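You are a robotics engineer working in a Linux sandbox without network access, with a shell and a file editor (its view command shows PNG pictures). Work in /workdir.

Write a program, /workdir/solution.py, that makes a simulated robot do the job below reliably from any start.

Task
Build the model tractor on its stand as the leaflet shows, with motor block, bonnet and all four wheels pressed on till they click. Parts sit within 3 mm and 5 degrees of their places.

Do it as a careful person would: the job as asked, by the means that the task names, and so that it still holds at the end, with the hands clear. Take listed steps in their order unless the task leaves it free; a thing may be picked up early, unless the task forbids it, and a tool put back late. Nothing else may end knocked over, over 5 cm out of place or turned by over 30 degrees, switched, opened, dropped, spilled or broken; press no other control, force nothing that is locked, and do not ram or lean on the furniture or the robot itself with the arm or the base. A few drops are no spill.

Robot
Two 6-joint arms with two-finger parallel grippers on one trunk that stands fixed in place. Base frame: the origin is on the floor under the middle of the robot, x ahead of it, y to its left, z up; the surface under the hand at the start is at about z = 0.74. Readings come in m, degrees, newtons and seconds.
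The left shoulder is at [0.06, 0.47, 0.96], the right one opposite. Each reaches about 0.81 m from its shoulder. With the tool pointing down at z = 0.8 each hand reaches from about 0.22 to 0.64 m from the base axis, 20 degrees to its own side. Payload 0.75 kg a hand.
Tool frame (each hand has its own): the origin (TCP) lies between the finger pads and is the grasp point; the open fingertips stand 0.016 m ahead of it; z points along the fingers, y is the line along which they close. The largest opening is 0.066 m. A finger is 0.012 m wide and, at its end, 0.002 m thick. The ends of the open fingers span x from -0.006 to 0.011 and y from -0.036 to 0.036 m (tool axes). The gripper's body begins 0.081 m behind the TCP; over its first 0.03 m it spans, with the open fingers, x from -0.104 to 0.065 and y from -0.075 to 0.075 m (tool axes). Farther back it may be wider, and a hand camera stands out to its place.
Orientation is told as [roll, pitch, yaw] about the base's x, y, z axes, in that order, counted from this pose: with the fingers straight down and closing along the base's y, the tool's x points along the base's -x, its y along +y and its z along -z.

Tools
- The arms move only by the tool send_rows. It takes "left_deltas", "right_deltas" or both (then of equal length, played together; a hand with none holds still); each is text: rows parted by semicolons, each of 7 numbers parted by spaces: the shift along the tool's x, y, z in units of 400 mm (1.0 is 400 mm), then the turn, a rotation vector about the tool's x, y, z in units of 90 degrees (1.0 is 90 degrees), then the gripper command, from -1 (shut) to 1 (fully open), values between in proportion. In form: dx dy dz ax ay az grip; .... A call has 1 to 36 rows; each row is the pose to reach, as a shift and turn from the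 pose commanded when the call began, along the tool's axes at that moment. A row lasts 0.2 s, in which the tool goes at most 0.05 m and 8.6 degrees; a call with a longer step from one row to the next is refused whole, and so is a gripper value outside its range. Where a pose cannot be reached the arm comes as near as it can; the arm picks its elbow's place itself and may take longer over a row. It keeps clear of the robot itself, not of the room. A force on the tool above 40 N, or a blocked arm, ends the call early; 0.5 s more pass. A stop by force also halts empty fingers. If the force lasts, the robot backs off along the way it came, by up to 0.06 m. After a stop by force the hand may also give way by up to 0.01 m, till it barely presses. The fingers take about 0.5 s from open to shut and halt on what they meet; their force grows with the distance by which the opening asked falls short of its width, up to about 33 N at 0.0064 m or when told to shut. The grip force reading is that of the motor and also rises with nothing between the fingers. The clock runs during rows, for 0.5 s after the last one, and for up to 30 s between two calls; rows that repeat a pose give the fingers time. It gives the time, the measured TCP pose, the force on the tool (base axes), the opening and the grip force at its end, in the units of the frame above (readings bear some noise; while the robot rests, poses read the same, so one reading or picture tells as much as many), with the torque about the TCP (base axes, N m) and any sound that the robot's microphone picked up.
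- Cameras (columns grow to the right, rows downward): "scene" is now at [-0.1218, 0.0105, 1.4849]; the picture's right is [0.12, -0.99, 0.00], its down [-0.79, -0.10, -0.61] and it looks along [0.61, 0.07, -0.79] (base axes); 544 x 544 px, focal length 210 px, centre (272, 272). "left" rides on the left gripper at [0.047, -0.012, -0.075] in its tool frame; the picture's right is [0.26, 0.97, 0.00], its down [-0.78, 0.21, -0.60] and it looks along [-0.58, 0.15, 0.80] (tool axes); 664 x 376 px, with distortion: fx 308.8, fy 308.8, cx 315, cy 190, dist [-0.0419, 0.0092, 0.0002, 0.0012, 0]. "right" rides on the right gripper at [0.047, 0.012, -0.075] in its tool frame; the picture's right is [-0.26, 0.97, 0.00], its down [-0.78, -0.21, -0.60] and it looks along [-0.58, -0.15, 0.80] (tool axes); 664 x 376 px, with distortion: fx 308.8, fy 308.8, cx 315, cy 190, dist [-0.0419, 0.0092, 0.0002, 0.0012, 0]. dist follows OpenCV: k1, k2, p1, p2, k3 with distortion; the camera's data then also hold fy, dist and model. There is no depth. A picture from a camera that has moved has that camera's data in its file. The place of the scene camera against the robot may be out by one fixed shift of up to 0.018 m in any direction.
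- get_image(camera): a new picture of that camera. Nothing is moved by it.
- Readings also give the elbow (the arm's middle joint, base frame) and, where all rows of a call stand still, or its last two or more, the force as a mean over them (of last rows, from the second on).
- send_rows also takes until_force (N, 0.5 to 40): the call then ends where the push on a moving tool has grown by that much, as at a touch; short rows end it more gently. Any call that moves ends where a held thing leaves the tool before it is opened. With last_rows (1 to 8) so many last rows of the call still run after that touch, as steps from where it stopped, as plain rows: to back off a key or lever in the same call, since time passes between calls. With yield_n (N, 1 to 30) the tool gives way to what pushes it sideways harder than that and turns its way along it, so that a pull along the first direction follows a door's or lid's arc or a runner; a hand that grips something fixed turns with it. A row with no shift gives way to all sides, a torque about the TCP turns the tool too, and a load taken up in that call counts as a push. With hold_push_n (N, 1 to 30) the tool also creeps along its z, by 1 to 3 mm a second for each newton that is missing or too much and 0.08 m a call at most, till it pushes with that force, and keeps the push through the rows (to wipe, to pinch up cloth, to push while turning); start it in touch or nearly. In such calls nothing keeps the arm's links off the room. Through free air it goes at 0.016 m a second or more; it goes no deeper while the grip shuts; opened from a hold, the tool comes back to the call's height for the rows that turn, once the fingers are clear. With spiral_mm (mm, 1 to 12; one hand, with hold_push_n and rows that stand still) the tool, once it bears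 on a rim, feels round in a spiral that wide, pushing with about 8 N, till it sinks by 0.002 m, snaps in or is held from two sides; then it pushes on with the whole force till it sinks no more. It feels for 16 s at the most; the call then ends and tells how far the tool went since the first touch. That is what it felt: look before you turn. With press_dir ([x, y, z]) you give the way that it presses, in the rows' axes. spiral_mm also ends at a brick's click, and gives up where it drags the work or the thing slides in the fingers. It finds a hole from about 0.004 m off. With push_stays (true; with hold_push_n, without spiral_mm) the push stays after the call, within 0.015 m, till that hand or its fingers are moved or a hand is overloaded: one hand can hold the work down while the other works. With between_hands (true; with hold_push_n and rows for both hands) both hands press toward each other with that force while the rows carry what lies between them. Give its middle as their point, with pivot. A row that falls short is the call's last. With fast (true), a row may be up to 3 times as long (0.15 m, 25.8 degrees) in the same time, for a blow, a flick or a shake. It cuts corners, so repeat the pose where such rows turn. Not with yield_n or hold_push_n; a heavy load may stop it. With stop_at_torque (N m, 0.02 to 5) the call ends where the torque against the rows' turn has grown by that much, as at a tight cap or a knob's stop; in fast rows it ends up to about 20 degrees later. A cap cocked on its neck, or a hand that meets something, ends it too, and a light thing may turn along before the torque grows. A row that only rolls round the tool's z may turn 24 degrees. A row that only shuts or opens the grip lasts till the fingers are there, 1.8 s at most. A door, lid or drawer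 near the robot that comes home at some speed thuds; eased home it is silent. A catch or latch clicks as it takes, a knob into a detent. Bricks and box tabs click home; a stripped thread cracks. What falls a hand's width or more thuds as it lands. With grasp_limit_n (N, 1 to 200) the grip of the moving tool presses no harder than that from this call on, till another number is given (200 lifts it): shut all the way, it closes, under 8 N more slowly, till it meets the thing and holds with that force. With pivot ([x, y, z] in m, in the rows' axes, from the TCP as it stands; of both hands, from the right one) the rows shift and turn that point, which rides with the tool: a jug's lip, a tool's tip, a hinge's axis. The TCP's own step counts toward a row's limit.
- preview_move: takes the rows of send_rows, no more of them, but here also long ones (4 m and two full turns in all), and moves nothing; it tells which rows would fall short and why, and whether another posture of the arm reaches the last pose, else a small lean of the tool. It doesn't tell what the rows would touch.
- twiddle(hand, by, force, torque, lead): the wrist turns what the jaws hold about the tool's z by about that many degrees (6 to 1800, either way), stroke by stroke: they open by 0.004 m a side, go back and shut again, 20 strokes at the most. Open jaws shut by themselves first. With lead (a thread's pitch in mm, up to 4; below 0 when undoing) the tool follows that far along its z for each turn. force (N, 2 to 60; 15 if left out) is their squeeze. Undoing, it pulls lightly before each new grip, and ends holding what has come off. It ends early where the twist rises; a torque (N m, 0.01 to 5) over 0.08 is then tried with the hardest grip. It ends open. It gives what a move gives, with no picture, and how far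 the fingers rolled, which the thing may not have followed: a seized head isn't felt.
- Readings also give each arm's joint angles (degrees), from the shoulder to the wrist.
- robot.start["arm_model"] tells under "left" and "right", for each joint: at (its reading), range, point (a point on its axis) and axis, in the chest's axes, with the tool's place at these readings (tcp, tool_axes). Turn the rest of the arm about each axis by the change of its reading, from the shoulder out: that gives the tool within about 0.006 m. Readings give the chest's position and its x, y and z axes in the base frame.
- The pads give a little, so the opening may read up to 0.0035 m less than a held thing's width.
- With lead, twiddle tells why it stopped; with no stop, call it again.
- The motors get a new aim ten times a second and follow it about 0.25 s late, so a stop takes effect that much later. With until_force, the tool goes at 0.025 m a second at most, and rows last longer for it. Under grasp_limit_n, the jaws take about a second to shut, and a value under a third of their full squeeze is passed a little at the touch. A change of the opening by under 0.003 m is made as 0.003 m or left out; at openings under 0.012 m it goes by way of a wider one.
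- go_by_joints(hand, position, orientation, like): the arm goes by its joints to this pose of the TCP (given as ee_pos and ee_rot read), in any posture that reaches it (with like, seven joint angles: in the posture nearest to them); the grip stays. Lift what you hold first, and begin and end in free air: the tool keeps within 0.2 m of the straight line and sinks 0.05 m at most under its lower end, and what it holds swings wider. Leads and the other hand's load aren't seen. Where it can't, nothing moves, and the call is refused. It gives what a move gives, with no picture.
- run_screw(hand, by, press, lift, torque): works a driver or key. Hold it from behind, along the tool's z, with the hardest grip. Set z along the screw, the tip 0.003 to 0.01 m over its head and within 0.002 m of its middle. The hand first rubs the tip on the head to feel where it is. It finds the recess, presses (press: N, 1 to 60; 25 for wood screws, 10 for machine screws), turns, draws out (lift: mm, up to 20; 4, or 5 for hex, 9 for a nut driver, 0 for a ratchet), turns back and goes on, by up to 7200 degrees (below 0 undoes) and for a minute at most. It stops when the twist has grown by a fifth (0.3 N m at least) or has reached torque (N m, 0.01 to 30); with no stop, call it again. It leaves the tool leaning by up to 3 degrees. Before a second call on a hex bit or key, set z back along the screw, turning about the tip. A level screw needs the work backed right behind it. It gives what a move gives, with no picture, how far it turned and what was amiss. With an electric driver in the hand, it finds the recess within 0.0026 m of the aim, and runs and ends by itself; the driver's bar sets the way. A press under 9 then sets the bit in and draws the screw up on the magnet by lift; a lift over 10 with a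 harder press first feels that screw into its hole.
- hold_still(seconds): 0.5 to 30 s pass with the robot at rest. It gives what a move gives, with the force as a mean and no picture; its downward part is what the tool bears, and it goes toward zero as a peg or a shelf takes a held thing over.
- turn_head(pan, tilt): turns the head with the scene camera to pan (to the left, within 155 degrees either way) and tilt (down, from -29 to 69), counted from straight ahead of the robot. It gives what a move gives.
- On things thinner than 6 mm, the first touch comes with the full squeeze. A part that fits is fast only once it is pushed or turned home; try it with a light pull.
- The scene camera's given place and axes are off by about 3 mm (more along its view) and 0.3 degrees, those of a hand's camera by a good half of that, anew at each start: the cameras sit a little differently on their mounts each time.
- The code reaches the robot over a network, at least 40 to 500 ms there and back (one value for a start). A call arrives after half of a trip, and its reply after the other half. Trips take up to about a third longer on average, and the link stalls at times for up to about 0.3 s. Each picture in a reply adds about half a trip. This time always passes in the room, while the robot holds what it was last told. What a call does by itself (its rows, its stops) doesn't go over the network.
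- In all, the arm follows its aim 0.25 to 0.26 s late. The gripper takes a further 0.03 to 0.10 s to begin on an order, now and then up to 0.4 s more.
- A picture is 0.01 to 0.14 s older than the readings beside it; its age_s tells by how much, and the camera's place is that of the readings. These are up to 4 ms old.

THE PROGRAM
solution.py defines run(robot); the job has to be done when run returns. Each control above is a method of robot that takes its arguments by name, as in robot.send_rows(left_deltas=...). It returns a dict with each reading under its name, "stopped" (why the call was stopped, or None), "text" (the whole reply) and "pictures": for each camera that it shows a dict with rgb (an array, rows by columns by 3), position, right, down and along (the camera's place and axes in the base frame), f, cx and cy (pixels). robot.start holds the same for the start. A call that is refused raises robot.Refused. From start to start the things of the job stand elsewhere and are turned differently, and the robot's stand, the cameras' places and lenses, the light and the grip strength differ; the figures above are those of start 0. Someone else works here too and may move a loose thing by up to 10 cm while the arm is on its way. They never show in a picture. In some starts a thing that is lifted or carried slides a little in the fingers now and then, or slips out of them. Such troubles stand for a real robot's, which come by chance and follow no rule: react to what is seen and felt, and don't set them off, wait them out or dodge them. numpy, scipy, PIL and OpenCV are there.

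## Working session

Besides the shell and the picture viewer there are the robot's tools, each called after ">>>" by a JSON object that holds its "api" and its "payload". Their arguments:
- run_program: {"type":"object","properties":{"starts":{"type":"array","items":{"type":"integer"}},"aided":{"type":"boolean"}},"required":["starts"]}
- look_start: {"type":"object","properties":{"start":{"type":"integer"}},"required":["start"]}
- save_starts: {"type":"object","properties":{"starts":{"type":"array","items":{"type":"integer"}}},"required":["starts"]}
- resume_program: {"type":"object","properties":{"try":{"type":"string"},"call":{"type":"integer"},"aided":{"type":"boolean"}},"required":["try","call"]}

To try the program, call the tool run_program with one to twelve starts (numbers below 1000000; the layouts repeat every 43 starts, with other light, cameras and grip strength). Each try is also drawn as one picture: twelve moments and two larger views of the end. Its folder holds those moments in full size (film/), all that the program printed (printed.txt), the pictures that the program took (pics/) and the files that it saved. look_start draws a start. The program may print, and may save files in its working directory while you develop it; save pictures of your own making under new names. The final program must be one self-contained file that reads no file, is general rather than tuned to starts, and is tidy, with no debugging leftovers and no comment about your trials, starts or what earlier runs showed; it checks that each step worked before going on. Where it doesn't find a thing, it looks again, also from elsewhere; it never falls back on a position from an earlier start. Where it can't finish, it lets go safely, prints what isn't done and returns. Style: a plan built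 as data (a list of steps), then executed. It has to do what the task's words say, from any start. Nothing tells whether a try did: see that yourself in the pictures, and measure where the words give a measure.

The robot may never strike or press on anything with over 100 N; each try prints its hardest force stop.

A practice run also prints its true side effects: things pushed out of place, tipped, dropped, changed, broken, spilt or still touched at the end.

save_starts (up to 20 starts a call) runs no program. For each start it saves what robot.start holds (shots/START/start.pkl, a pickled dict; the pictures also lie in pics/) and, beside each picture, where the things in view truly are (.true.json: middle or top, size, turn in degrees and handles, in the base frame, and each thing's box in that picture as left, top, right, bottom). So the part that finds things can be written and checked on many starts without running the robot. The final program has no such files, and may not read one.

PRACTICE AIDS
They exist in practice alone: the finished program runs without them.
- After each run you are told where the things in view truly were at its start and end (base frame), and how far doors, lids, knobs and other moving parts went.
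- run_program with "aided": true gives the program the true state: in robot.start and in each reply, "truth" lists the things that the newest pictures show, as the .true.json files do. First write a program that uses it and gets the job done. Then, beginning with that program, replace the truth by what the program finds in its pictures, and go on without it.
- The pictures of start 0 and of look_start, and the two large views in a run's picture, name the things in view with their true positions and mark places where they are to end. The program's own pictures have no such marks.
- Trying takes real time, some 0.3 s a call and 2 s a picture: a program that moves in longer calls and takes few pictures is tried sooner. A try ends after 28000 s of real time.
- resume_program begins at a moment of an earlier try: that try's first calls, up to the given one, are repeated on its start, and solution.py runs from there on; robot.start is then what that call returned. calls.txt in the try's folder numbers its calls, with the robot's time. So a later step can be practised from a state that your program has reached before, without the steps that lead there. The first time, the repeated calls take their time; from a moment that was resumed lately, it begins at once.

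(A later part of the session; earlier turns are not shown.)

View /workdir/runs/023_start332/film.png

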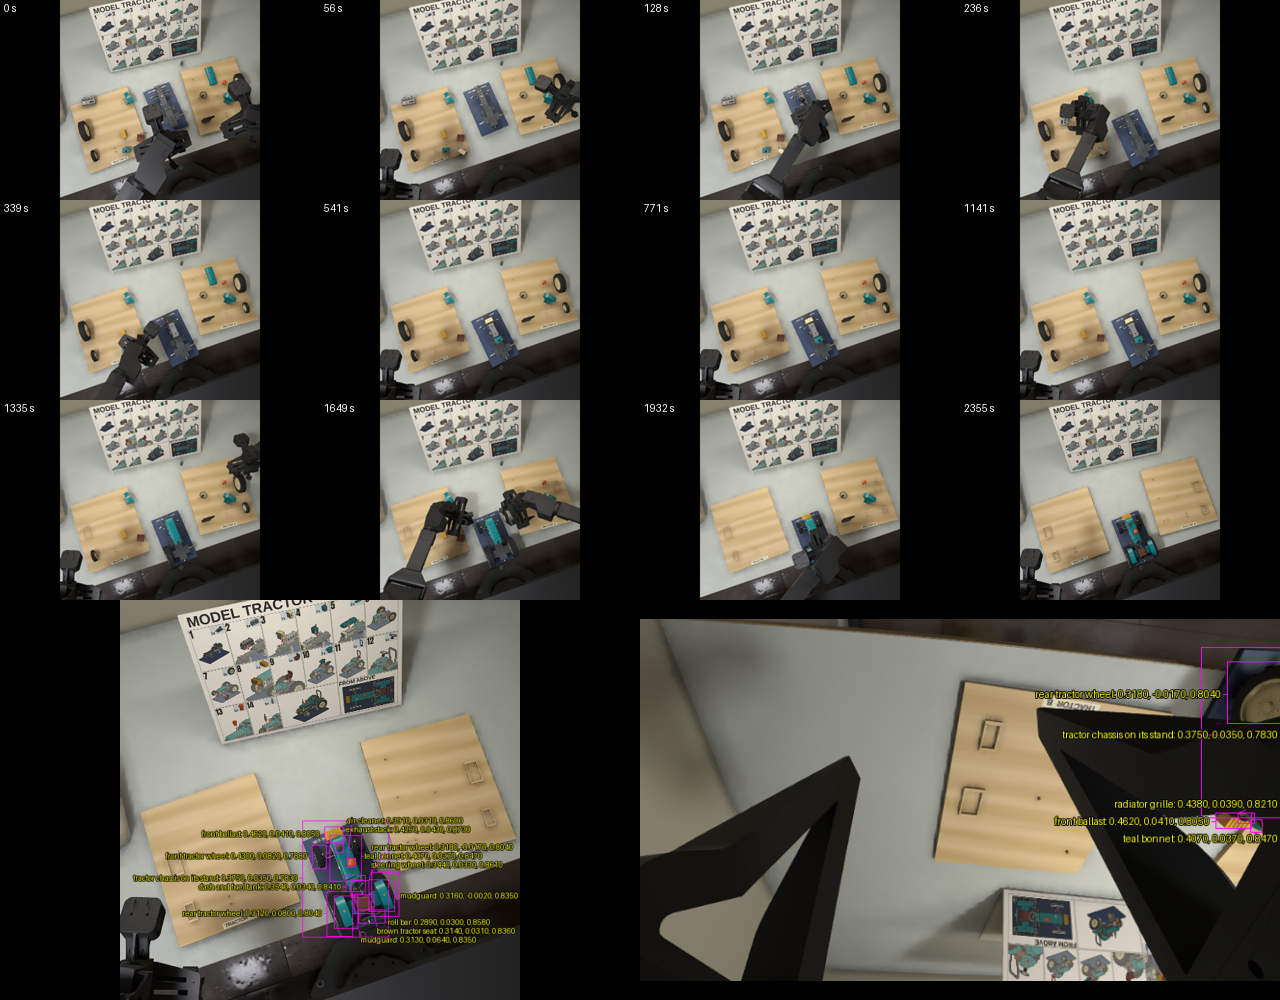

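```bash
cd /workdir; ls; wc -l src/*.py; cat src/k_build.py
```

```text
dev
pics
runs
shots
solution.py
src
src_v1
src_v10
src_v2
src_v3
src_v4
src_v5
src_v6
src_v7
src_v8
src_v9
start0
v
   112 src/a_geom.py
   169 src/b_solids.py
    26 src/c0_colours.py
   150 src/c1_models.py
   275 src/d_vision.py
   381 src/e_arms.py
   202 src/f_kit.py
    81 src/g_space.py
   221 src/h_search.py
   149 src/h_ways.py
   331 src/i_skills.py
   157 src/j_handle.py
   491 src/k_build.py
    51 src/l_plan.py
  2796 total


# ---------------------------------------------------------------- building


class Fitting:
    """A held part at its place on the tractor. Heights count from that place, out along the pegs."""

    def __init__(self, bench, part, place):
        self.bench, self.rig, self.part, self.place = bench, bench.rig, part, place
        self.arm, self.helper = part.parent, bench.rig.other(part.parent)
        self.tip, self.clicks_before, self.braced = part.kind.travel, bench.rig.clicks, False

    @property
    def where(self):
        return self.bench.chassis.pose @ self.place

    @property
    def way(self):
        return self.where[:3, 2]

    @property
    def offset(self):
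        return inverse(self.where) @ self.part.pose

    @property
    def height(self):
        return self.offset[2, 3]

    @property
    def astray(self):
        return np.linalg.norm(self.offset[:2, 3])

    @property
    def engaged(self):
        return self.height < self.tip - 3.5

    @property
    def workable(self):
        """Whether the hand can take the part to its place as it holds it now."""
        tool = self.tool_at(0)
        return self.arm.spare(tool) > -4 and self.bench.space(self.part).room(hand_model(round(self.arm.gap)), tool) > -3

    @property
    def clicked(self):
        return self.rig.clicks > self.clicks_before

    def tool_at(self, height):
        return self.where @ shift(0, np.interp(height, (10, 30), (0, self.part.kind.swerve)), height) @ inverse(self.part.local)

    def watch(self):
        """Measures the part and the chassis from the hand that holds it. True if the chassis was seen."""
        picture = self.rig.picture(self.arm)
        self.bench.watch_load(self.arm, picture)
        return self.bench.watch_chassis(self.arm, picture, self.part)

    def witness(self):
        """Measures both from the other hand; it looks at a wheel's inner face."""
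        bench, point = self.bench, self.where[:3, 3] + self.way * 15
        azimuth = wrap(heading(swing(X, self.way)) - bearing(self.helper, point)) if self.part.kind in WHEELS else 0.0
        seen = False
        with suppress(Trouble):
            picture = bench.look(self.helper, point, 190, azimuth=azimuth, lean=27)
            self.part.loosen(spread(0.7, 0.7), self.part.level)
            seen = (bench.watch_chassis(self.helper, picture, self.part)
                    and bench.measure(self.helper, picture, self.part, others=[bench.chassis]))
        bench.park(self.helper)
        return seen

    def push(self, newtons, radius=0.0):
        """Pushes along the pegs, circling meanwhile round the present spot."""
        steps = circle(radius * np.linspace(0.3, 1.7, 17).clip(0, 1), 17, 2) @ self.where[:3, :3].T if radius else []
        self.bench.lean_on(self.arm, -self.way * newtons, self.part.local[:3, 3], steps)

    def land(self):
        """Lowers the part from just over the pegs, again if it comes down beside them. False if something is in its way."""
        for clearances in (np.arange(self.part.kind.hover - 7, 3, -7), (9, 4), (9, 4)):
            for clearance in clearances:
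                self.bench.creep(self.arm, self.tool_at(self.tip + clearance))
                if self.height > self.tip + clearance + 7:
                    return False
            if self.astray > 7:
                return False
            self.bench.move(self.arm, [self.tool_at(self.tip - 0.5)], 3.0)
            self.push(5)
            if self.engaged or self.astray < 2.2:
                break
        return True

    def engage(self):
        """Lands the part and, if it sits on top of the pegs, feels round. True if it has gone on.
        The steering wheel gets only the gentle search, for the dash under it could tip."""
        if not self.land():
            return False
        if not self.engaged:
            self.push(5, 2.0)
        if not self.engaged and self.astray < 3 and self.part.kind is not STEERING_WHEEL:
            self.bench.feel_round(self.arm, -self.way, self.part.local[:3, 3])
            if self.braced:
                self.bear_down()
        self.bench.chassis.loosen(spread((1, 1, 0), (0, 0, 0.5)), self.bench.chassis.pose)
        return -7 < self.height <= self.tip - 3 and self.astray < 6

    def slide_on(self):
        """True if the part has gone all the way down, or as far as its catch."""
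        for newtons, radius in ((4, 0.0), (6, 1.5), (8, 2.5)):
            if not self.clicked and (newtons < 5 or self.height > 2.5):
                self.push(newtons, radius)
        self.relax()
        self.watch()
        return self.clicked or (self.height < (5.5 if self.part.kind.clicks else 4) and self.astray < 5)

    def relax(self):
        self.bench.move(self.arm, [self.arm.pose], 4.0)

    def brace_poses(self):
        """Where the other hand's shut fingertips can hold the stand's plate down, across from a wheel; the best first."""
        chassis, (x, y) = self.bench.chassis, self.place[:2, 3]
        tools, costs = [], []
        for along in (0, 25, -25, 50, -50, 75, -75):
            spot = apply(chassis.pose, (np.clip(x + along, -92, 92), -np.sign(y) * 52, 8))
            for turned in itertools.product(range(0, 360, 30), (0, 15, 30, 45), range(0, 360, 45)):
                tools.append(shift(*spot) @ pointing(*turned) @ shift(*-FINGERTIP))
                costs.append(0.3 * abs(along) + max(0, self.bench.ground.front + 10 - spot[0]))
        costs, space = costs + strain(self.helper, np.array(tools), 0.01), self.bench.space(None, self.arm)
        for index in np.argsort(costs)[:np.isfinite(costs).sum()]:
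            lifted = moved(tools[index], Z * 10)
            if all(space.room(hand_model(0), lifted @ shift(z=-back)) > 7 for back in (0, 30, 70)):
                yield tools[index]

    def bear_down(self):
        helper = self.helper
        self.rig.resync(helper)
        self.bench.drive(helper, [helper.orders_for([helper.joints])[-1] + helper.sag(self.way * 4 - Z * 18, FINGERTIP)], 6.0)

    @contextmanager
    def stand_held(self):
        """A wheel is pressed on from the side, so meanwhile the other hand keeps the stand from sliding."""
        bench, helper = self.bench, self.helper
        self.rig.grip(helper, 0)
        for tool in itertools.islice(self.brace_poses(), 0, 40, 5):
            near = moved(tool, Z * 12) @ shift(z=-16)
            if bench.route(helper, near)[1] < 5:
                break
        else:
            yield
            return
        bench.travel(helper, near)
        bench.creep(helper, moved(tool, Z * 10))
        bench.move(helper, [moved(tool, -Z * 2)], 4.0)
        self.bear_down()
        self.braced = True
        try:
            bench.chassis.loosen(spread((1, 1, 0), (0, 0, 0.5)), bench.chassis.pose)
            self.watch()
            yield
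        finally:
            self.braced = False
            bench.move(helper, [helper.pose, moved(tool, Z * 10), near], 8.0)

    def press_home(self):
        """Pushes harder and harder till the part clicks."""
        start = self.height
        for newtons in (9, 12, 15, 18, 21, 24, 27):
            if not self.clicked and self.height > start - 6:
                self.push(newtons)
        self.relax()
        return self.clicked

    def draw_back(self):
        """Takes the part straight off the pegs."""
        self.bench.move(self.arm, [moved(self.arm.pose, self.way * max(0, self.tip + self.part.kind.hover - 5 - self.height))], 5.0)
        self.rig.resync(self.arm)
        self.arm.anchor()

    def attempt(self):
        """True if the part has been put on; otherwise it is over the pegs again. Wheels are pressed home later."""
        with self.stand_held() if self.part.kind in WHEELS else nullcontext():
            done = self.engage() and self.slide_on() and (self.part.kind not in PRESSED_AT_ONCE or self.press_home())
            if not done and not self.clicked:
                self.draw_back()
        return done or self.clicked

    def carry_out(self):
        self.bench.park(self.helper)
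        self.bench.travel(self.arm, self.tool_at(self.tip + self.part.kind.hover))
        for attempt in range(4):
            seen = self.watch()
            if attempt or not seen or self.part.kind is REAR_WHEEL:
                seen = self.witness() or seen
            if not seen:
                self.bench.refind_chassis([self.helper], park=False)
                self.bench.park(self.helper)
                self.watch()
            if not self.workable:
                raise Trouble(f'the {self.part.kind.name} has slid in the fingers')
            if self.attempt():
                return
        self.part.doubts.append(np.eye(4))
        raise Trouble(f'the {self.part.kind.name} does not go on')


@dataclass
class Bearing:
    """How a hand bears on a wheel's hub: its pose on the chassis, its opening and the point of the touch in the tool."""
    arm: Arm
    wheel: Thing
    cost: float = 1000.0
    tool: np.ndarray = None
    opening: float = 0.0
    point: np.ndarray = None


class Squeeze:
    """Both hands press a pair of wheels home with their fingertips; the pushes cancel, so that the stand stays.
    Where there is room, a fingertip bears on either side of the hub, which keeps the wheel from cocking."""

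    def __init__(self, bench, wheels):
        self.bench, self.rig, self.wheels = bench, bench.rig, wheels

    def out(self, wheel):
        return (self.bench.chassis.pose @ wheel.place)[:3, 2]

    def hub(self, wheel):
        """Where a fingertip meets the middle of a wheel that stands at its catch."""
        return apply(self.bench.chassis.pose @ wheel.place, Z * (2 * wheel.model.middle[2] + 3.5))

    def bearing_on(self, arm, wheel):
        """The best way for an arm to bear on a wheel's hub."""
        hub, out, space = self.hub(wheel), self.out(wheel), self.bench.space(None)
        bearings = []
        for aside, lean, roll in itertools.product(range(-60, 61, 15), (30, 40, 50, 60), range(0, 360, 45)):
            along = pointing(heading(swing(X, -out)) + aside, lean)[:3, 2]
            turned = closing_along(unit(np.cross(out, along)), along) @ turn(Z, roll)
            point = FINGERTIP + X * np.clip(-15 * out @ turned[:3, 0], -5, 5)
            tool, square = shift(*hub) @ turned @ shift(*-point), roll % 180 == 0
            cost = float(strain(arm, tool, 0)) + 0.4 * abs(aside) + abs(lean - 48) + 30 * (not square)
            bearings.append(Bearing(arm, wheel, cost, tool, 16 * square, point))
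        for bearing in sorted(bearings, key=lambda bearing: bearing.cost):
            if np.isfinite(bearing.cost) and all(
                    space.room(hand_model(bearing.opening), moved(bearing.tool, out * mm) @ shift(z=-back)) > least
                    for mm, back, least in ((3, 0, 3), (12, 0, 8), (20, 20, 8))):
                return replace(bearing, tool=inverse(self.bench.chassis.pose) @ bearing.tool)
        return Bearing(arm, wheel)

    def best_bearings(self):
        return min(([self.bearing_on(arm, wheel) for arm, wheel in zip(self.bench.arms, wheels)]
                    for wheels in itertools.permutations(self.wheels)), key=lambda pair: pair[0].cost + pair[1].cost)

    def touch(self, bearing):
        """Brings the fingertips onto the hub."""
        def tool_at(mm):
            return self.bench.chassis.pose @ moved(bearing.tool, bearing.wheel.place[:3, 2] * mm)

        arm = bearing.arm
        self.rig.grip(arm, bearing.opening)
        self.bench.travel(arm, tool_at(20) @ shift(z=-12))
        self.bench.watch_chassis(arm, self.rig.picture(arm))
        for mm in (14, 9, 4):
            self.bench.creep(arm, tool_at(mm))
        self.bench.move(arm, [tool_at(-1.5)], 4.0)

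    def press(self, bearings):
        """Pushes harder and harder till both wheels have clicked."""
        rests = {bearing.arm: bearing.arm.orders_for([bearing.arm.joints])[-1] for bearing in bearings}
        sags = {bearing.arm: bearing.arm.sag(-self.out(bearing.wheel), bearing.point) for bearing in bearings}
        for newtons in range(6, 31, 3):
            before = self.rig.clicks
            stopped = self.rig.command_together({arm: rests[arm] + newtons * sags[arm] for arm in rests})
            for wheel in [wheel for wheel in self.wheels if not wheel.caught][:self.rig.clicks - before]:
                wheel.caught = True
            if stopped or all(wheel.caught for wheel in self.wheels):
                break
        if not stopped:
            self.rig.command_together({arm: rests[arm] - 4 * sags[arm] for arm in rests})

    def carry_out(self):
        for bearing in self.best_bearings():
            if bearing.tool is None:
                self.bench.make_room(self.hub(bearing.wheel) + self.out(bearing.wheel) * 60, list(map(self.hub, self.wheels)))
        bearings = self.best_bearings()
        if any(bearing.tool is None for bearing in bearings):
            raise Trouble('the hands cannot reach both hubs')
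        for bearing in bearings:
            self.touch(bearing)
        self.press(bearings)
        for bearing in bearings:
            self.bench.move(bearing.arm, [moved(bearing.arm.pose, self.out(bearing.wheel) * 20) @ shift(z=-12)], 8.0)


class Builder(Handler):
    """The steps of the job. built: the place of each part that has been put on, as the part is turned."""

    def __init__(self, robot, kinds):
        super().__init__(robot, kinds)
        self.built = {}

    def take_stock(self):
        for arm in self.arms:
            self.calibrate(arm)
        pictures = self.overview()
        self.map_ground(pictures)
        self.survey(pictures)
        self.map_ground(pictures)

    @staticmethod
    def beyond_plate(where, points):
        """How far points of the table lie outside the plate of a stand at this pose."""
        return (abs((points - where[:2, 3]) @ where[:2, :2]) - (105, 62)).max(-1)

    def stand_goal(self):
        """Where the stand should be: clear of the boards and the table's edge, with the awkward places in a hand's reach
        and the middle of the tractor in that of both."""
        stand, nearest = self.chassis, max(342.0, self.ground.front + 72)
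        obstacles = np.vstack([CELLS[self.ground.boards], self.space(stand).points[:, :2]])
        awkward = [[shift(90, 0, 80) @ pointing(0, 8, roll) for roll in (0, 180)],
                   *([shift(-61, 27 * side, 90) @ pointing(90 * side, 15) @ shift(*-FINGERTIP)] for side in SIDES)]
        middle = np.array([shift(25, 0, 130) @ pointing(0, lean, roll) for lean in (-15, 0, 15) for roll in (0, 180)])

        def clearance(where):
            return self.beyond_plate(where, obstacles).min(initial=20)

        def cost(step):
            where = moved(stand.pose, step)
            spares = [max(arm.spare(where @ np.array(tools)).max() for arm in self.arms) for tools in awkward]
            room = min(clearance(moved(stand.pose, step * share)) for share in (0.25, 0.5, 0.75, 1))
            return (sum(1.5 * max(0, 17 - spare) for spare in spares) + 0.3 * max(0, self.ground.front + 85 - where[0, 3])
                    + sum(np.clip(12 - arm.spare(where @ middle).max(), 0, 25) for arm in self.arms)
                    + 0.2 * abs(where[0, 3] - 352) + 0.15 * abs(where[1, 3]) + 0.05 * abs(step[1])
                    + 3 * max(0, min(6, clearance(stand.pose)) - room) + 10 * step.any())

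        steps = itertools.product(np.minimum(0, nearest + np.arange(0, 25, 6) - stand.pose[0, 3]), range(-80, 81, 10), [0])
        return moved(stand.pose, min(np.array([(0, 0, 0), *steps]), key=cost))

    def draw_stand(self):
        """Slides the stand over the table to where the hands can work on all of the tractor."""
        stand, goal = self.chassis, self.stand_goal()
        step = (goal - stand.pose)[:3, 3]
        if not step.any():
            return
        planner = self.planner(stand, goal)
        hold = planner.first_pick(stand.pose)
        if hold.arm is None:
            raise Trouble('there is no way to take hold of the stand')
        arm, newtons = hold.arm, 6.0
        self.ground.clear(self.beyond_plate(stand.pose, CELLS) < 8)
        self.pick(stand, hold)
        for _ in range(30):
            left = (goal - stand.pose)[:3, 3] @ unit(step)
            if left < 10:
                break
            aim = moved(goal @ inverse(stand.local), -unit(step) * max(0.4 * left, left - 22))
            self.drive(arm, [arm.orders_for([arm.angles(aim)])[-1] + arm.sag(unit(step) * newtons + Z * 4, FINGERTIP)], 8.0)
            newtons = np.clip(newtons + 0.25 * (aim - arm.pose)[:3, 3] @ unit(step), 0, 18)
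        self.move(arm, [arm.pose], 14.0)
        self.let_go(arm, stand)
        self.refind_chassis(self.arms)
        if apart(stand.pose, goal)[0] > 30:
            raise Trouble('the stand did not follow the hand')

    def watch_chassis(self, arm, picture, *in_front):
        self.chassis.loosen(spread((0.2, 0.2, 0), (0, 0, 0.1)), self.chassis.pose)
        return self.measure(arm, picture.without(in_front), self.chassis, spans=(10, 6, 4, 3, 2, 2), least=0.2)

    def mount(self, part, place):
        """Notes that a part is on its place, or with None that it is not."""
        part.place = place
        fitted = [solid.at(part.place) for part in self.parts if part.place is not None for solid in part.model.solids]
        self.chassis.model = Model(CHASSIS.model.solids + fitted)

    def pictures_of(self, point, arm):
        """Pictures of a point on the tractor, one after the other, at first from where this hand is."""
        if arm:
            yield arm, self.rig.picture(arm)
        nearer = self.nearer_arm(point)
        for arm, roll in ((nearer, 0), (self.rig.other(nearer), 0), (nearer, 90 * nearer.side)):
            self.park(self.rig.other(arm))
            yield arm, self.look(arm, point, 165, lean=12, roll=roll)

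    def sits(self, part, place, arm=None):
        """Whether pictures show a part on its place. If not, the part is left with the pose that they show."""
        def on_place(offset):
            slack = 6.0 if part.kind in WHEELS else 2.5
            return (np.linalg.norm(offset[:3, 3]) < slack and angle(offset[:3, 2], Z) < 2 * slack
                    and part.kind.alike(offset, np.eye(4), 30))

        askew = [shift(z=4), shift(z=8)] + [turn(Z, 180)] * (part.kind.turns == 1)
        askew += [shift(z=4) @ turn(axis, 20) for axis in (X, -X, Y, -Y) if not part.kind.clicks]
        beside = [shift(*step) for step in (*circle(6, 6), *circle(12, 12))]
        astray = 0
        for arm, picture in self.pictures_of(apply(self.chassis.pose @ place, part.model.middle), arm):
            part.restart(self.chassis, place, spread((0.5, 0.5, 1.5), 1.5), self.chassis.pose @ place)
            if not self.watch_chassis(arm, picture, part):
                continue
            seen = False
            for steps, least in ((askew, 0.2), (beside, 0.3)):
                seen |= self.measure(arm, picture, part, self.chassis.pose @ place @ steps, least=least, others=[self.chassis])
                if seen and on_place(inverse(place) @ part.local):
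                    return True
            astray += seen
            if astray == 2:
                return False
        part.hand_to(None)
        return False

    def put_on(self, part, place):
        """Puts a loose part on its place, and gives that place as the part has been turned."""
        hold = self.fetch(part, place)
        place = inverse(self.chassis.pose) @ hold.where
        fitting = Fitting(self, part, place)
        try:
            fitting.carry_out()
        except Trouble:
            if part.parent is hold.arm:
                part.shunned.append(hold.grasp)
            if part.parent is hold.arm or np.linalg.norm((part.pose - hold.where)[:2, 3]) > 15:
                raise
        part.caught = fitting.clicked
        self.let_go(hold.arm, part)
        if not part.caught and (not self.sits(part, place, hold.arm) or part.kind in PRESSED_AT_ONCE):
            raise Trouble(f'the {part.kind.name} does not sit on its place')
        return place

    def install(self, part, place):
        """Puts a part on its place. If that fails, the part is set down to be taken afresh."""
        try:
            self.built[part] = self.put_on(part, place)
        except Trouble:
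            part.failures += 1
            with suppress(Trouble):
                if part.parent in self.arms:
                    self.set_aside(part, self.planner(part, self.chassis.pose @ place))
            raise
        self.mount(part, self.built[part])

    def fit(self, kind, place):
        """Takes the nearest loose part of this kind and puts it on its place.
        If it has been tried there in vain, the parts next to that place are checked first."""
        part = min((part for part in self.parts if part.kind is kind and part not in self.built),
                   key=lambda part: np.linalg.norm(part.middle - apply(self.chassis.pose, place[:3, 3])))
        if part.shunned:
            self.check_built(lambda other: apart(other, place)[0] < 45)
        self.install(part, place)

    def press_wheels(self, kind):
        """Presses the pair of wheels of this kind home."""
        wheels = [part for part in self.parts if part.kind is kind]
        if not all(wheel.caught for wheel in wheels):
            Squeeze(self, wheels).carry_out()
            self.refind_chassis(self.arms[:1])
        if not all(wheel.caught for wheel in wheels):
            raise Trouble('not both wheels have clicked')

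    def check_built(self, concerns=lambda place: True):
        """Looks once more at the parts that are not held by a catch, and puts back any that has come off its place."""
        for part, place in list(self.built.items()):
            if not part.kind.clicks and concerns(place):
                self.mount(part, None)
                if part.parent is self.chassis and self.sits(part, place):
                    self.mount(part, place)
                else:
                    self.install(part, place)

    def recover(self):
        """Frees the hands after trouble, and makes sure of the chassis."""
        for arm in self.arms:
            part = self.load(arm)
            if part is self.chassis:
                self.let_go(arm, part)
            elif part:
                self.put(part, part.source)
            self.back_off(arm)
        if self.chassis.found:
            self.refind_chassis([self.nearer_arm(self.chassis.middle)])

    def carry_out(self, step):
        """True if the step was done, in however many attempts."""
        for _ in range(ATTEMPTS):
            try:
                step.action(self, *step.details)
                return True
            except Trouble as trouble:
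                print(f'{step.name}: {trouble}')
                with suppress(Trouble):
                    self.recover()
        return False

    def withdraw(self):
        for arm in self.arms:
            with suppress(Trouble):
                self.park(arm)
```

```bash
cd /workdir; cat src/j_handle.py; cat src/l_plan.py
```

```text
# ---------------------------------------------------------------- handling the parts


class Handler(Bench):
    """Picks parts up, sets them down, and turns them over on the table where it must."""

    def pick(self, part, hold):
        arm, name = hold.arm, part.kind.name
        grasp, squared = inverse(part.pose) @ hold.tool, inverse(part.pose) @ hold.where @ hold.grasp.tool
        self.park(self.rig.other(arm))
        space = self.space(part, far=part.middle[0] + 30)
        arm.opening = max((min(WIDEST, hold.grasp.width + more) for more in (20, 14, 8)),
                          key=lambda gap: min(4, space.room(hand_model(gap), hold.tool)))
        self.travel(arm, hold.tool @ shift(z=-32))
        picture = self.rig.picture(arm)
        part.loosen(spread((1, 1, 0.2), (0.3, 0.3, 1)), part.level)
        nudges = [moved(part.pose, step) for step in (0 * X, *circle(5, 6))]
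        if not self.measure(arm, picture, part, nudges, least=0.2 * part.kind.contrast,
                            others=[self.chassis] * (part is not self.chassis)):
            raise Trouble(f'the {name} is no longer where it was')
        goal, part.taken_by = part.pose @ grasp, hold.grasp
        for back in (23, 15):
            self.creep(arm, goal @ shift(z=-back))
        self.move(arm, [goal], 5.0)
        if (inverse(goal) @ arm.pose)[2, 3] < -1.5:
            arm.anchor()
            self.move(arm, [goal], 5.0)
        if (inverse(goal) @ arm.pose)[2, 3] < -5:
            self.move(arm, [goal @ shift(z=-36)], 10.0)
            raise Trouble(f'the fingers did not get round the {name}')
        self.rig.grip(arm, 0)
        if not -6 < arm.gap - hold.grasp.width < 4:
            self.let_go(arm, part)
            raise Trouble(f'the fingers did not close on the {name} as they should')
        self.take_over(arm, part, squared)

    def take_over(self, arm, part, grasp):
        """The fingers have centred the part and squared it with their pads."""
        part.source, part.held_gap = part.pose, arm.gap
        if part.on_edge and part.middle[2] < BOARD + part.model.extremes.max() + 3 and not self.cradle_under(part):
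            self.cradles[part.kind].append(part.pose)
        part.hand_to(arm)
        part.loosen(spread((0.6, 4, 0.6), (8, 2, 5)), arm.pose @ shift(*FINGERTIP))
        contact = grasp @ shift(*FINGERTIP)
        misses = -untwist(shift(*-FINGERTIP) @ part.local @ contact)
        self.belief.constrain(arm, part, adjoint(inverse(contact))[[1, 3, 5]], misses[[1, 3, 5]], (0.5, 0.04, 0.025))

    def cradle_under(self, part):
        return any(np.linalg.norm(apply(cradle, part.model.middle) - part.middle) < 15 for cradle in self.cradles[part.kind])

    def watch_load(self, arm, picture):
        """Sees how the part sits in the fingers now, even if it has slid."""
        part, pads = self.load(arm), arm.pose @ shift(*FINGERTIP - 5 * Z)
        part.loosen(spread((0.4, 0.1, 0.4), (0.3, 1.5, 0.3)), pads)
        steps = [shift(), shift(4), shift(-4), shift(z=5), *(turn(Y, degrees) for degrees in (14, -14, 28, -28))]
        slides = [pads @ step @ inverse(pads) @ part.pose for step in steps]
        return self.measure(arm, picture, part, slides, least=0.18, others=[self.chassis])

    def let_go(self, arm, part):
        """Opens as far as there is room, and draws the fingers back."""
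        if part.parent is arm:
            part.hand_to(None)
        space, tool = self.space(part, far=part.middle[0] + 30), arm.pose
        self.rig.grip(arm, max((min(WIDEST, round(arm.gap) + more) for more in (16, 11, 7, 5)),
                               key=lambda gap: min(1.5, space.room(hand_model(gap), tool))))
        self.move(arm, [tool @ shift(z=-32)], 8.0)

    def put(self, part, where):
        """Sets a held part down at this pose."""
        arm = part.parent
        self.park(self.rig.other(arm))
        self.travel(arm, moved(where @ inverse(part.local), Z * 25))
        self.watch_load(arm, self.rig.picture(arm))
        goal = where @ inverse(part.local)
        for height in (15, 7):
            self.creep(arm, moved(goal, Z * height))
        self.move(arm, [moved(goal, -Z * 2.5)], 3.0)
        if part.on_edge and arm.pose[2, 3] > goal[2, 3] + 1.5:
            self.feel_round(arm, -Z, apply(inverse(arm.pose), part.middle - Z * part.model.extremes.max()))
            self.move(arm, [arm.pose], 4.0)
        self.let_go(arm, part)
        part.loosen(spread(1.5, 3), part.level)

    def stops_for(self, part, needed):
        """Poses in which the part would rest safely: in an empty cradle, or on plain ground well away from everything.
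        needed: points round which the room is needed for other work."""
        clear = np.ones(CELLS.shape[:2], np.uint8)
        clear[cell_of(self.space(part).points)] = 0
        for point in needed:
            clear[np.linalg.norm(CELLS - point[:2], axis=2) < 130] = 0
        level, clear = self.ground.level_room(), cv2.distanceTransform(clear, cv2.DIST_L2, 5) * CELL
        for cradle in self.cradles[part.kind]:
            if clear[cell_of(apply(cradle, part.model.middle))] > 15:
                yield from ((cradle @ way_round, 25) for way_round in (np.eye(4), shift(z=2 * part.model.middle[2]) @ turn(X, 180)))
        worth = np.minimum(level - 0.8 * part.model.reach, 15) + np.minimum(clear - part.model.reach, 45)
        worth[(level < 0.8 * part.model.reach + 4) | (clear < part.model.reach + 12) | (abs(CELLS[..., 1]) > 400)
              | (abs(CELLS[..., 0] - self.ground.front - 200) > 145)] = 0
        for _ in range(12):
            cell = np.unravel_index(worth.argmax(), worth.shape)
            if worth[cell] <= 0:
                break
            for lying, tipping in part.kind.rests:
                for turned in part.kind.unlike([turn(Z, yaw) @ lying for yaw in range(0, 360, 20)] if tipping > 8.5 else [], 7):
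                    yield part.kind.standing(turned, *CELLS[cell], self.floor[cell]), 250 / tipping + (60 - worth[cell]) / 3
            worth[np.linalg.norm(CELLS - CELLS[cell], axis=2) < 80] = 0

    def planner(self, part, goal, needed=()):
        space = self.space(part, far=part.middle[0] + 30)
        return Planner(self.arms, part.kind, goal, lambda: self.stops_for(part, needed), space, part.shunned)

    def set_aside(self, part, planner):
        """Puts a held part where it can best be taken again."""
        stop = planner.stop(part.parent, part.grasp)
        self.put(part, stop.where if stop.arm else part.source)

    def take(self, part, planner, way=Z):
        """Picks a part up and lifts it this way."""
        hold = planner.pick(part.pose)
        try:
            if hold.arm is None:
                raise Trouble(f'there is no way to take the {part.kind.name}')
            self.pick(part, hold)
        except Trouble:
            part.misses.append(part.middle)
            raise
        self.move(hold.arm, [moved(hold.arm.pose, 30 * way)], 8.0)
        self.watch_load(hold.arm, self.rig.picture(hold.arm))

    def fetch(self, part, place):
        """Gets the part into a hand so that it can be put on its place, and gives that hold."""
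        for _ in range(6):
            on_pegs = part.parent is self.chassis
            if on_pegs:
                part.hand_to(None)
            else:
                self.locate(part)
            planner = self.planner(part, self.chassis.pose @ place)
            self.take(part, planner, part.pose[:3, 2] if on_pegs else Z)
            hold = planner.to_goal(part.parent, part.grasp, LEEWAY)
            if hold.arm:
                return hold
            self.set_aside(part, planner)
        raise Trouble(f'the {part.kind.name} could not be brought into a usable grip')

    def make_room(self, point, needed):
        """Moves the loose part that is most in the way of a point to where it is clear of the needed ones."""
        def leeway(part):
            points = apply(part.pose, part.model.extremes)
            return (np.linalg.norm((points - point)[:, :2], axis=1) - points[:, 2]).min()

        part = min((thing for thing in self.things if thing is not self.chassis), key=leeway)
        self.locate(part)
        planner = self.planner(part, moved(self.chassis.pose, Z * 140), needed)
        self.take(part, planner)
        self.set_aside(part, planner)


# ---------------------------------------------------------------- the plan

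ATTEMPTS = 7


@dataclass
class Step:
    name: str
    action: callable
    details: tuple = ()


def fit(kind, place, side=''):
    """The step that puts one part on its place, which is given in the tractor's axes."""
    return Step(f'fit the {side}{kind.name}', Builder.fit, (kind, place))


ON_DASH, ON_BONNET = shift(-20.0, 0, 80.2), shift(32.4, 0, 96.0)

PLAN = [
    Step('find the chassis and the parts', Builder.take_stock),
    Step('draw the stand within reach', Builder.draw_stand),
    fit(MOTOR, shift(23.0, 0, 66.0)),
    fit(GRILLE, shift(64.3, 0, 66.0)),
    fit(DASH, ON_DASH),
    fit(BONNET, ON_BONNET),
    fit(REAR_WHEEL, shift(-61.0, 38.0, 66.0) @ turn(X, -90), 'left '),
    fit(REAR_WHEEL, shift(-61.0, -38.0, 66.0) @ turn(X, 90), 'right '),
    Step('press the rear wheels home', Builder.press_wheels, (REAR_WHEEL,)),
    fit(FRONT_WHEEL, shift(58.3, 36.0, 48.0) @ turn(X, -90), 'left '),
    fit(FRONT_WHEEL, shift(58.3, -36.0, 48.0) @ turn(X, 90), 'right '),
    Step('press the front wheels home', Builder.press_wheels, (FRONT_WHEEL,)),
    fit(BALLAST, shift(87.7, 0, 56.0)),
    fit(SEAT, shift(-61.2, 0, 80.2)),
    fit(MUDGUARD, shift(-61.0, 24.5, 80.2), 'left '),
    fit(MUDGUARD, shift(-61.0, -24.5, 80.2) @ turn(Z, 180), 'right '),
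    fit(ROLL_BAR, shift(-86.3, 0, 80.2)),
    fit(STEERING_WHEEL, ON_DASH @ COLUMN),
    fit(AIR_CLEANER, ON_BONNET @ shift(-15.8, -4.8, 14)),
    fit(EXHAUST, ON_BONNET @ shift(18.7, 4.8, 14)),
    Step('check the whole tractor', Builder.check_built),
]


def run(robot):
    builder = Builder(robot, [step.details[0] for step in PLAN if step.action is Builder.fit])
    undone = list(itertools.dropwhile(builder.carry_out, PLAN))
    builder.withdraw()
    print('Not done: ' + ', '.join(step.name for step in undone) if undone else 'The tractor is built.')
```

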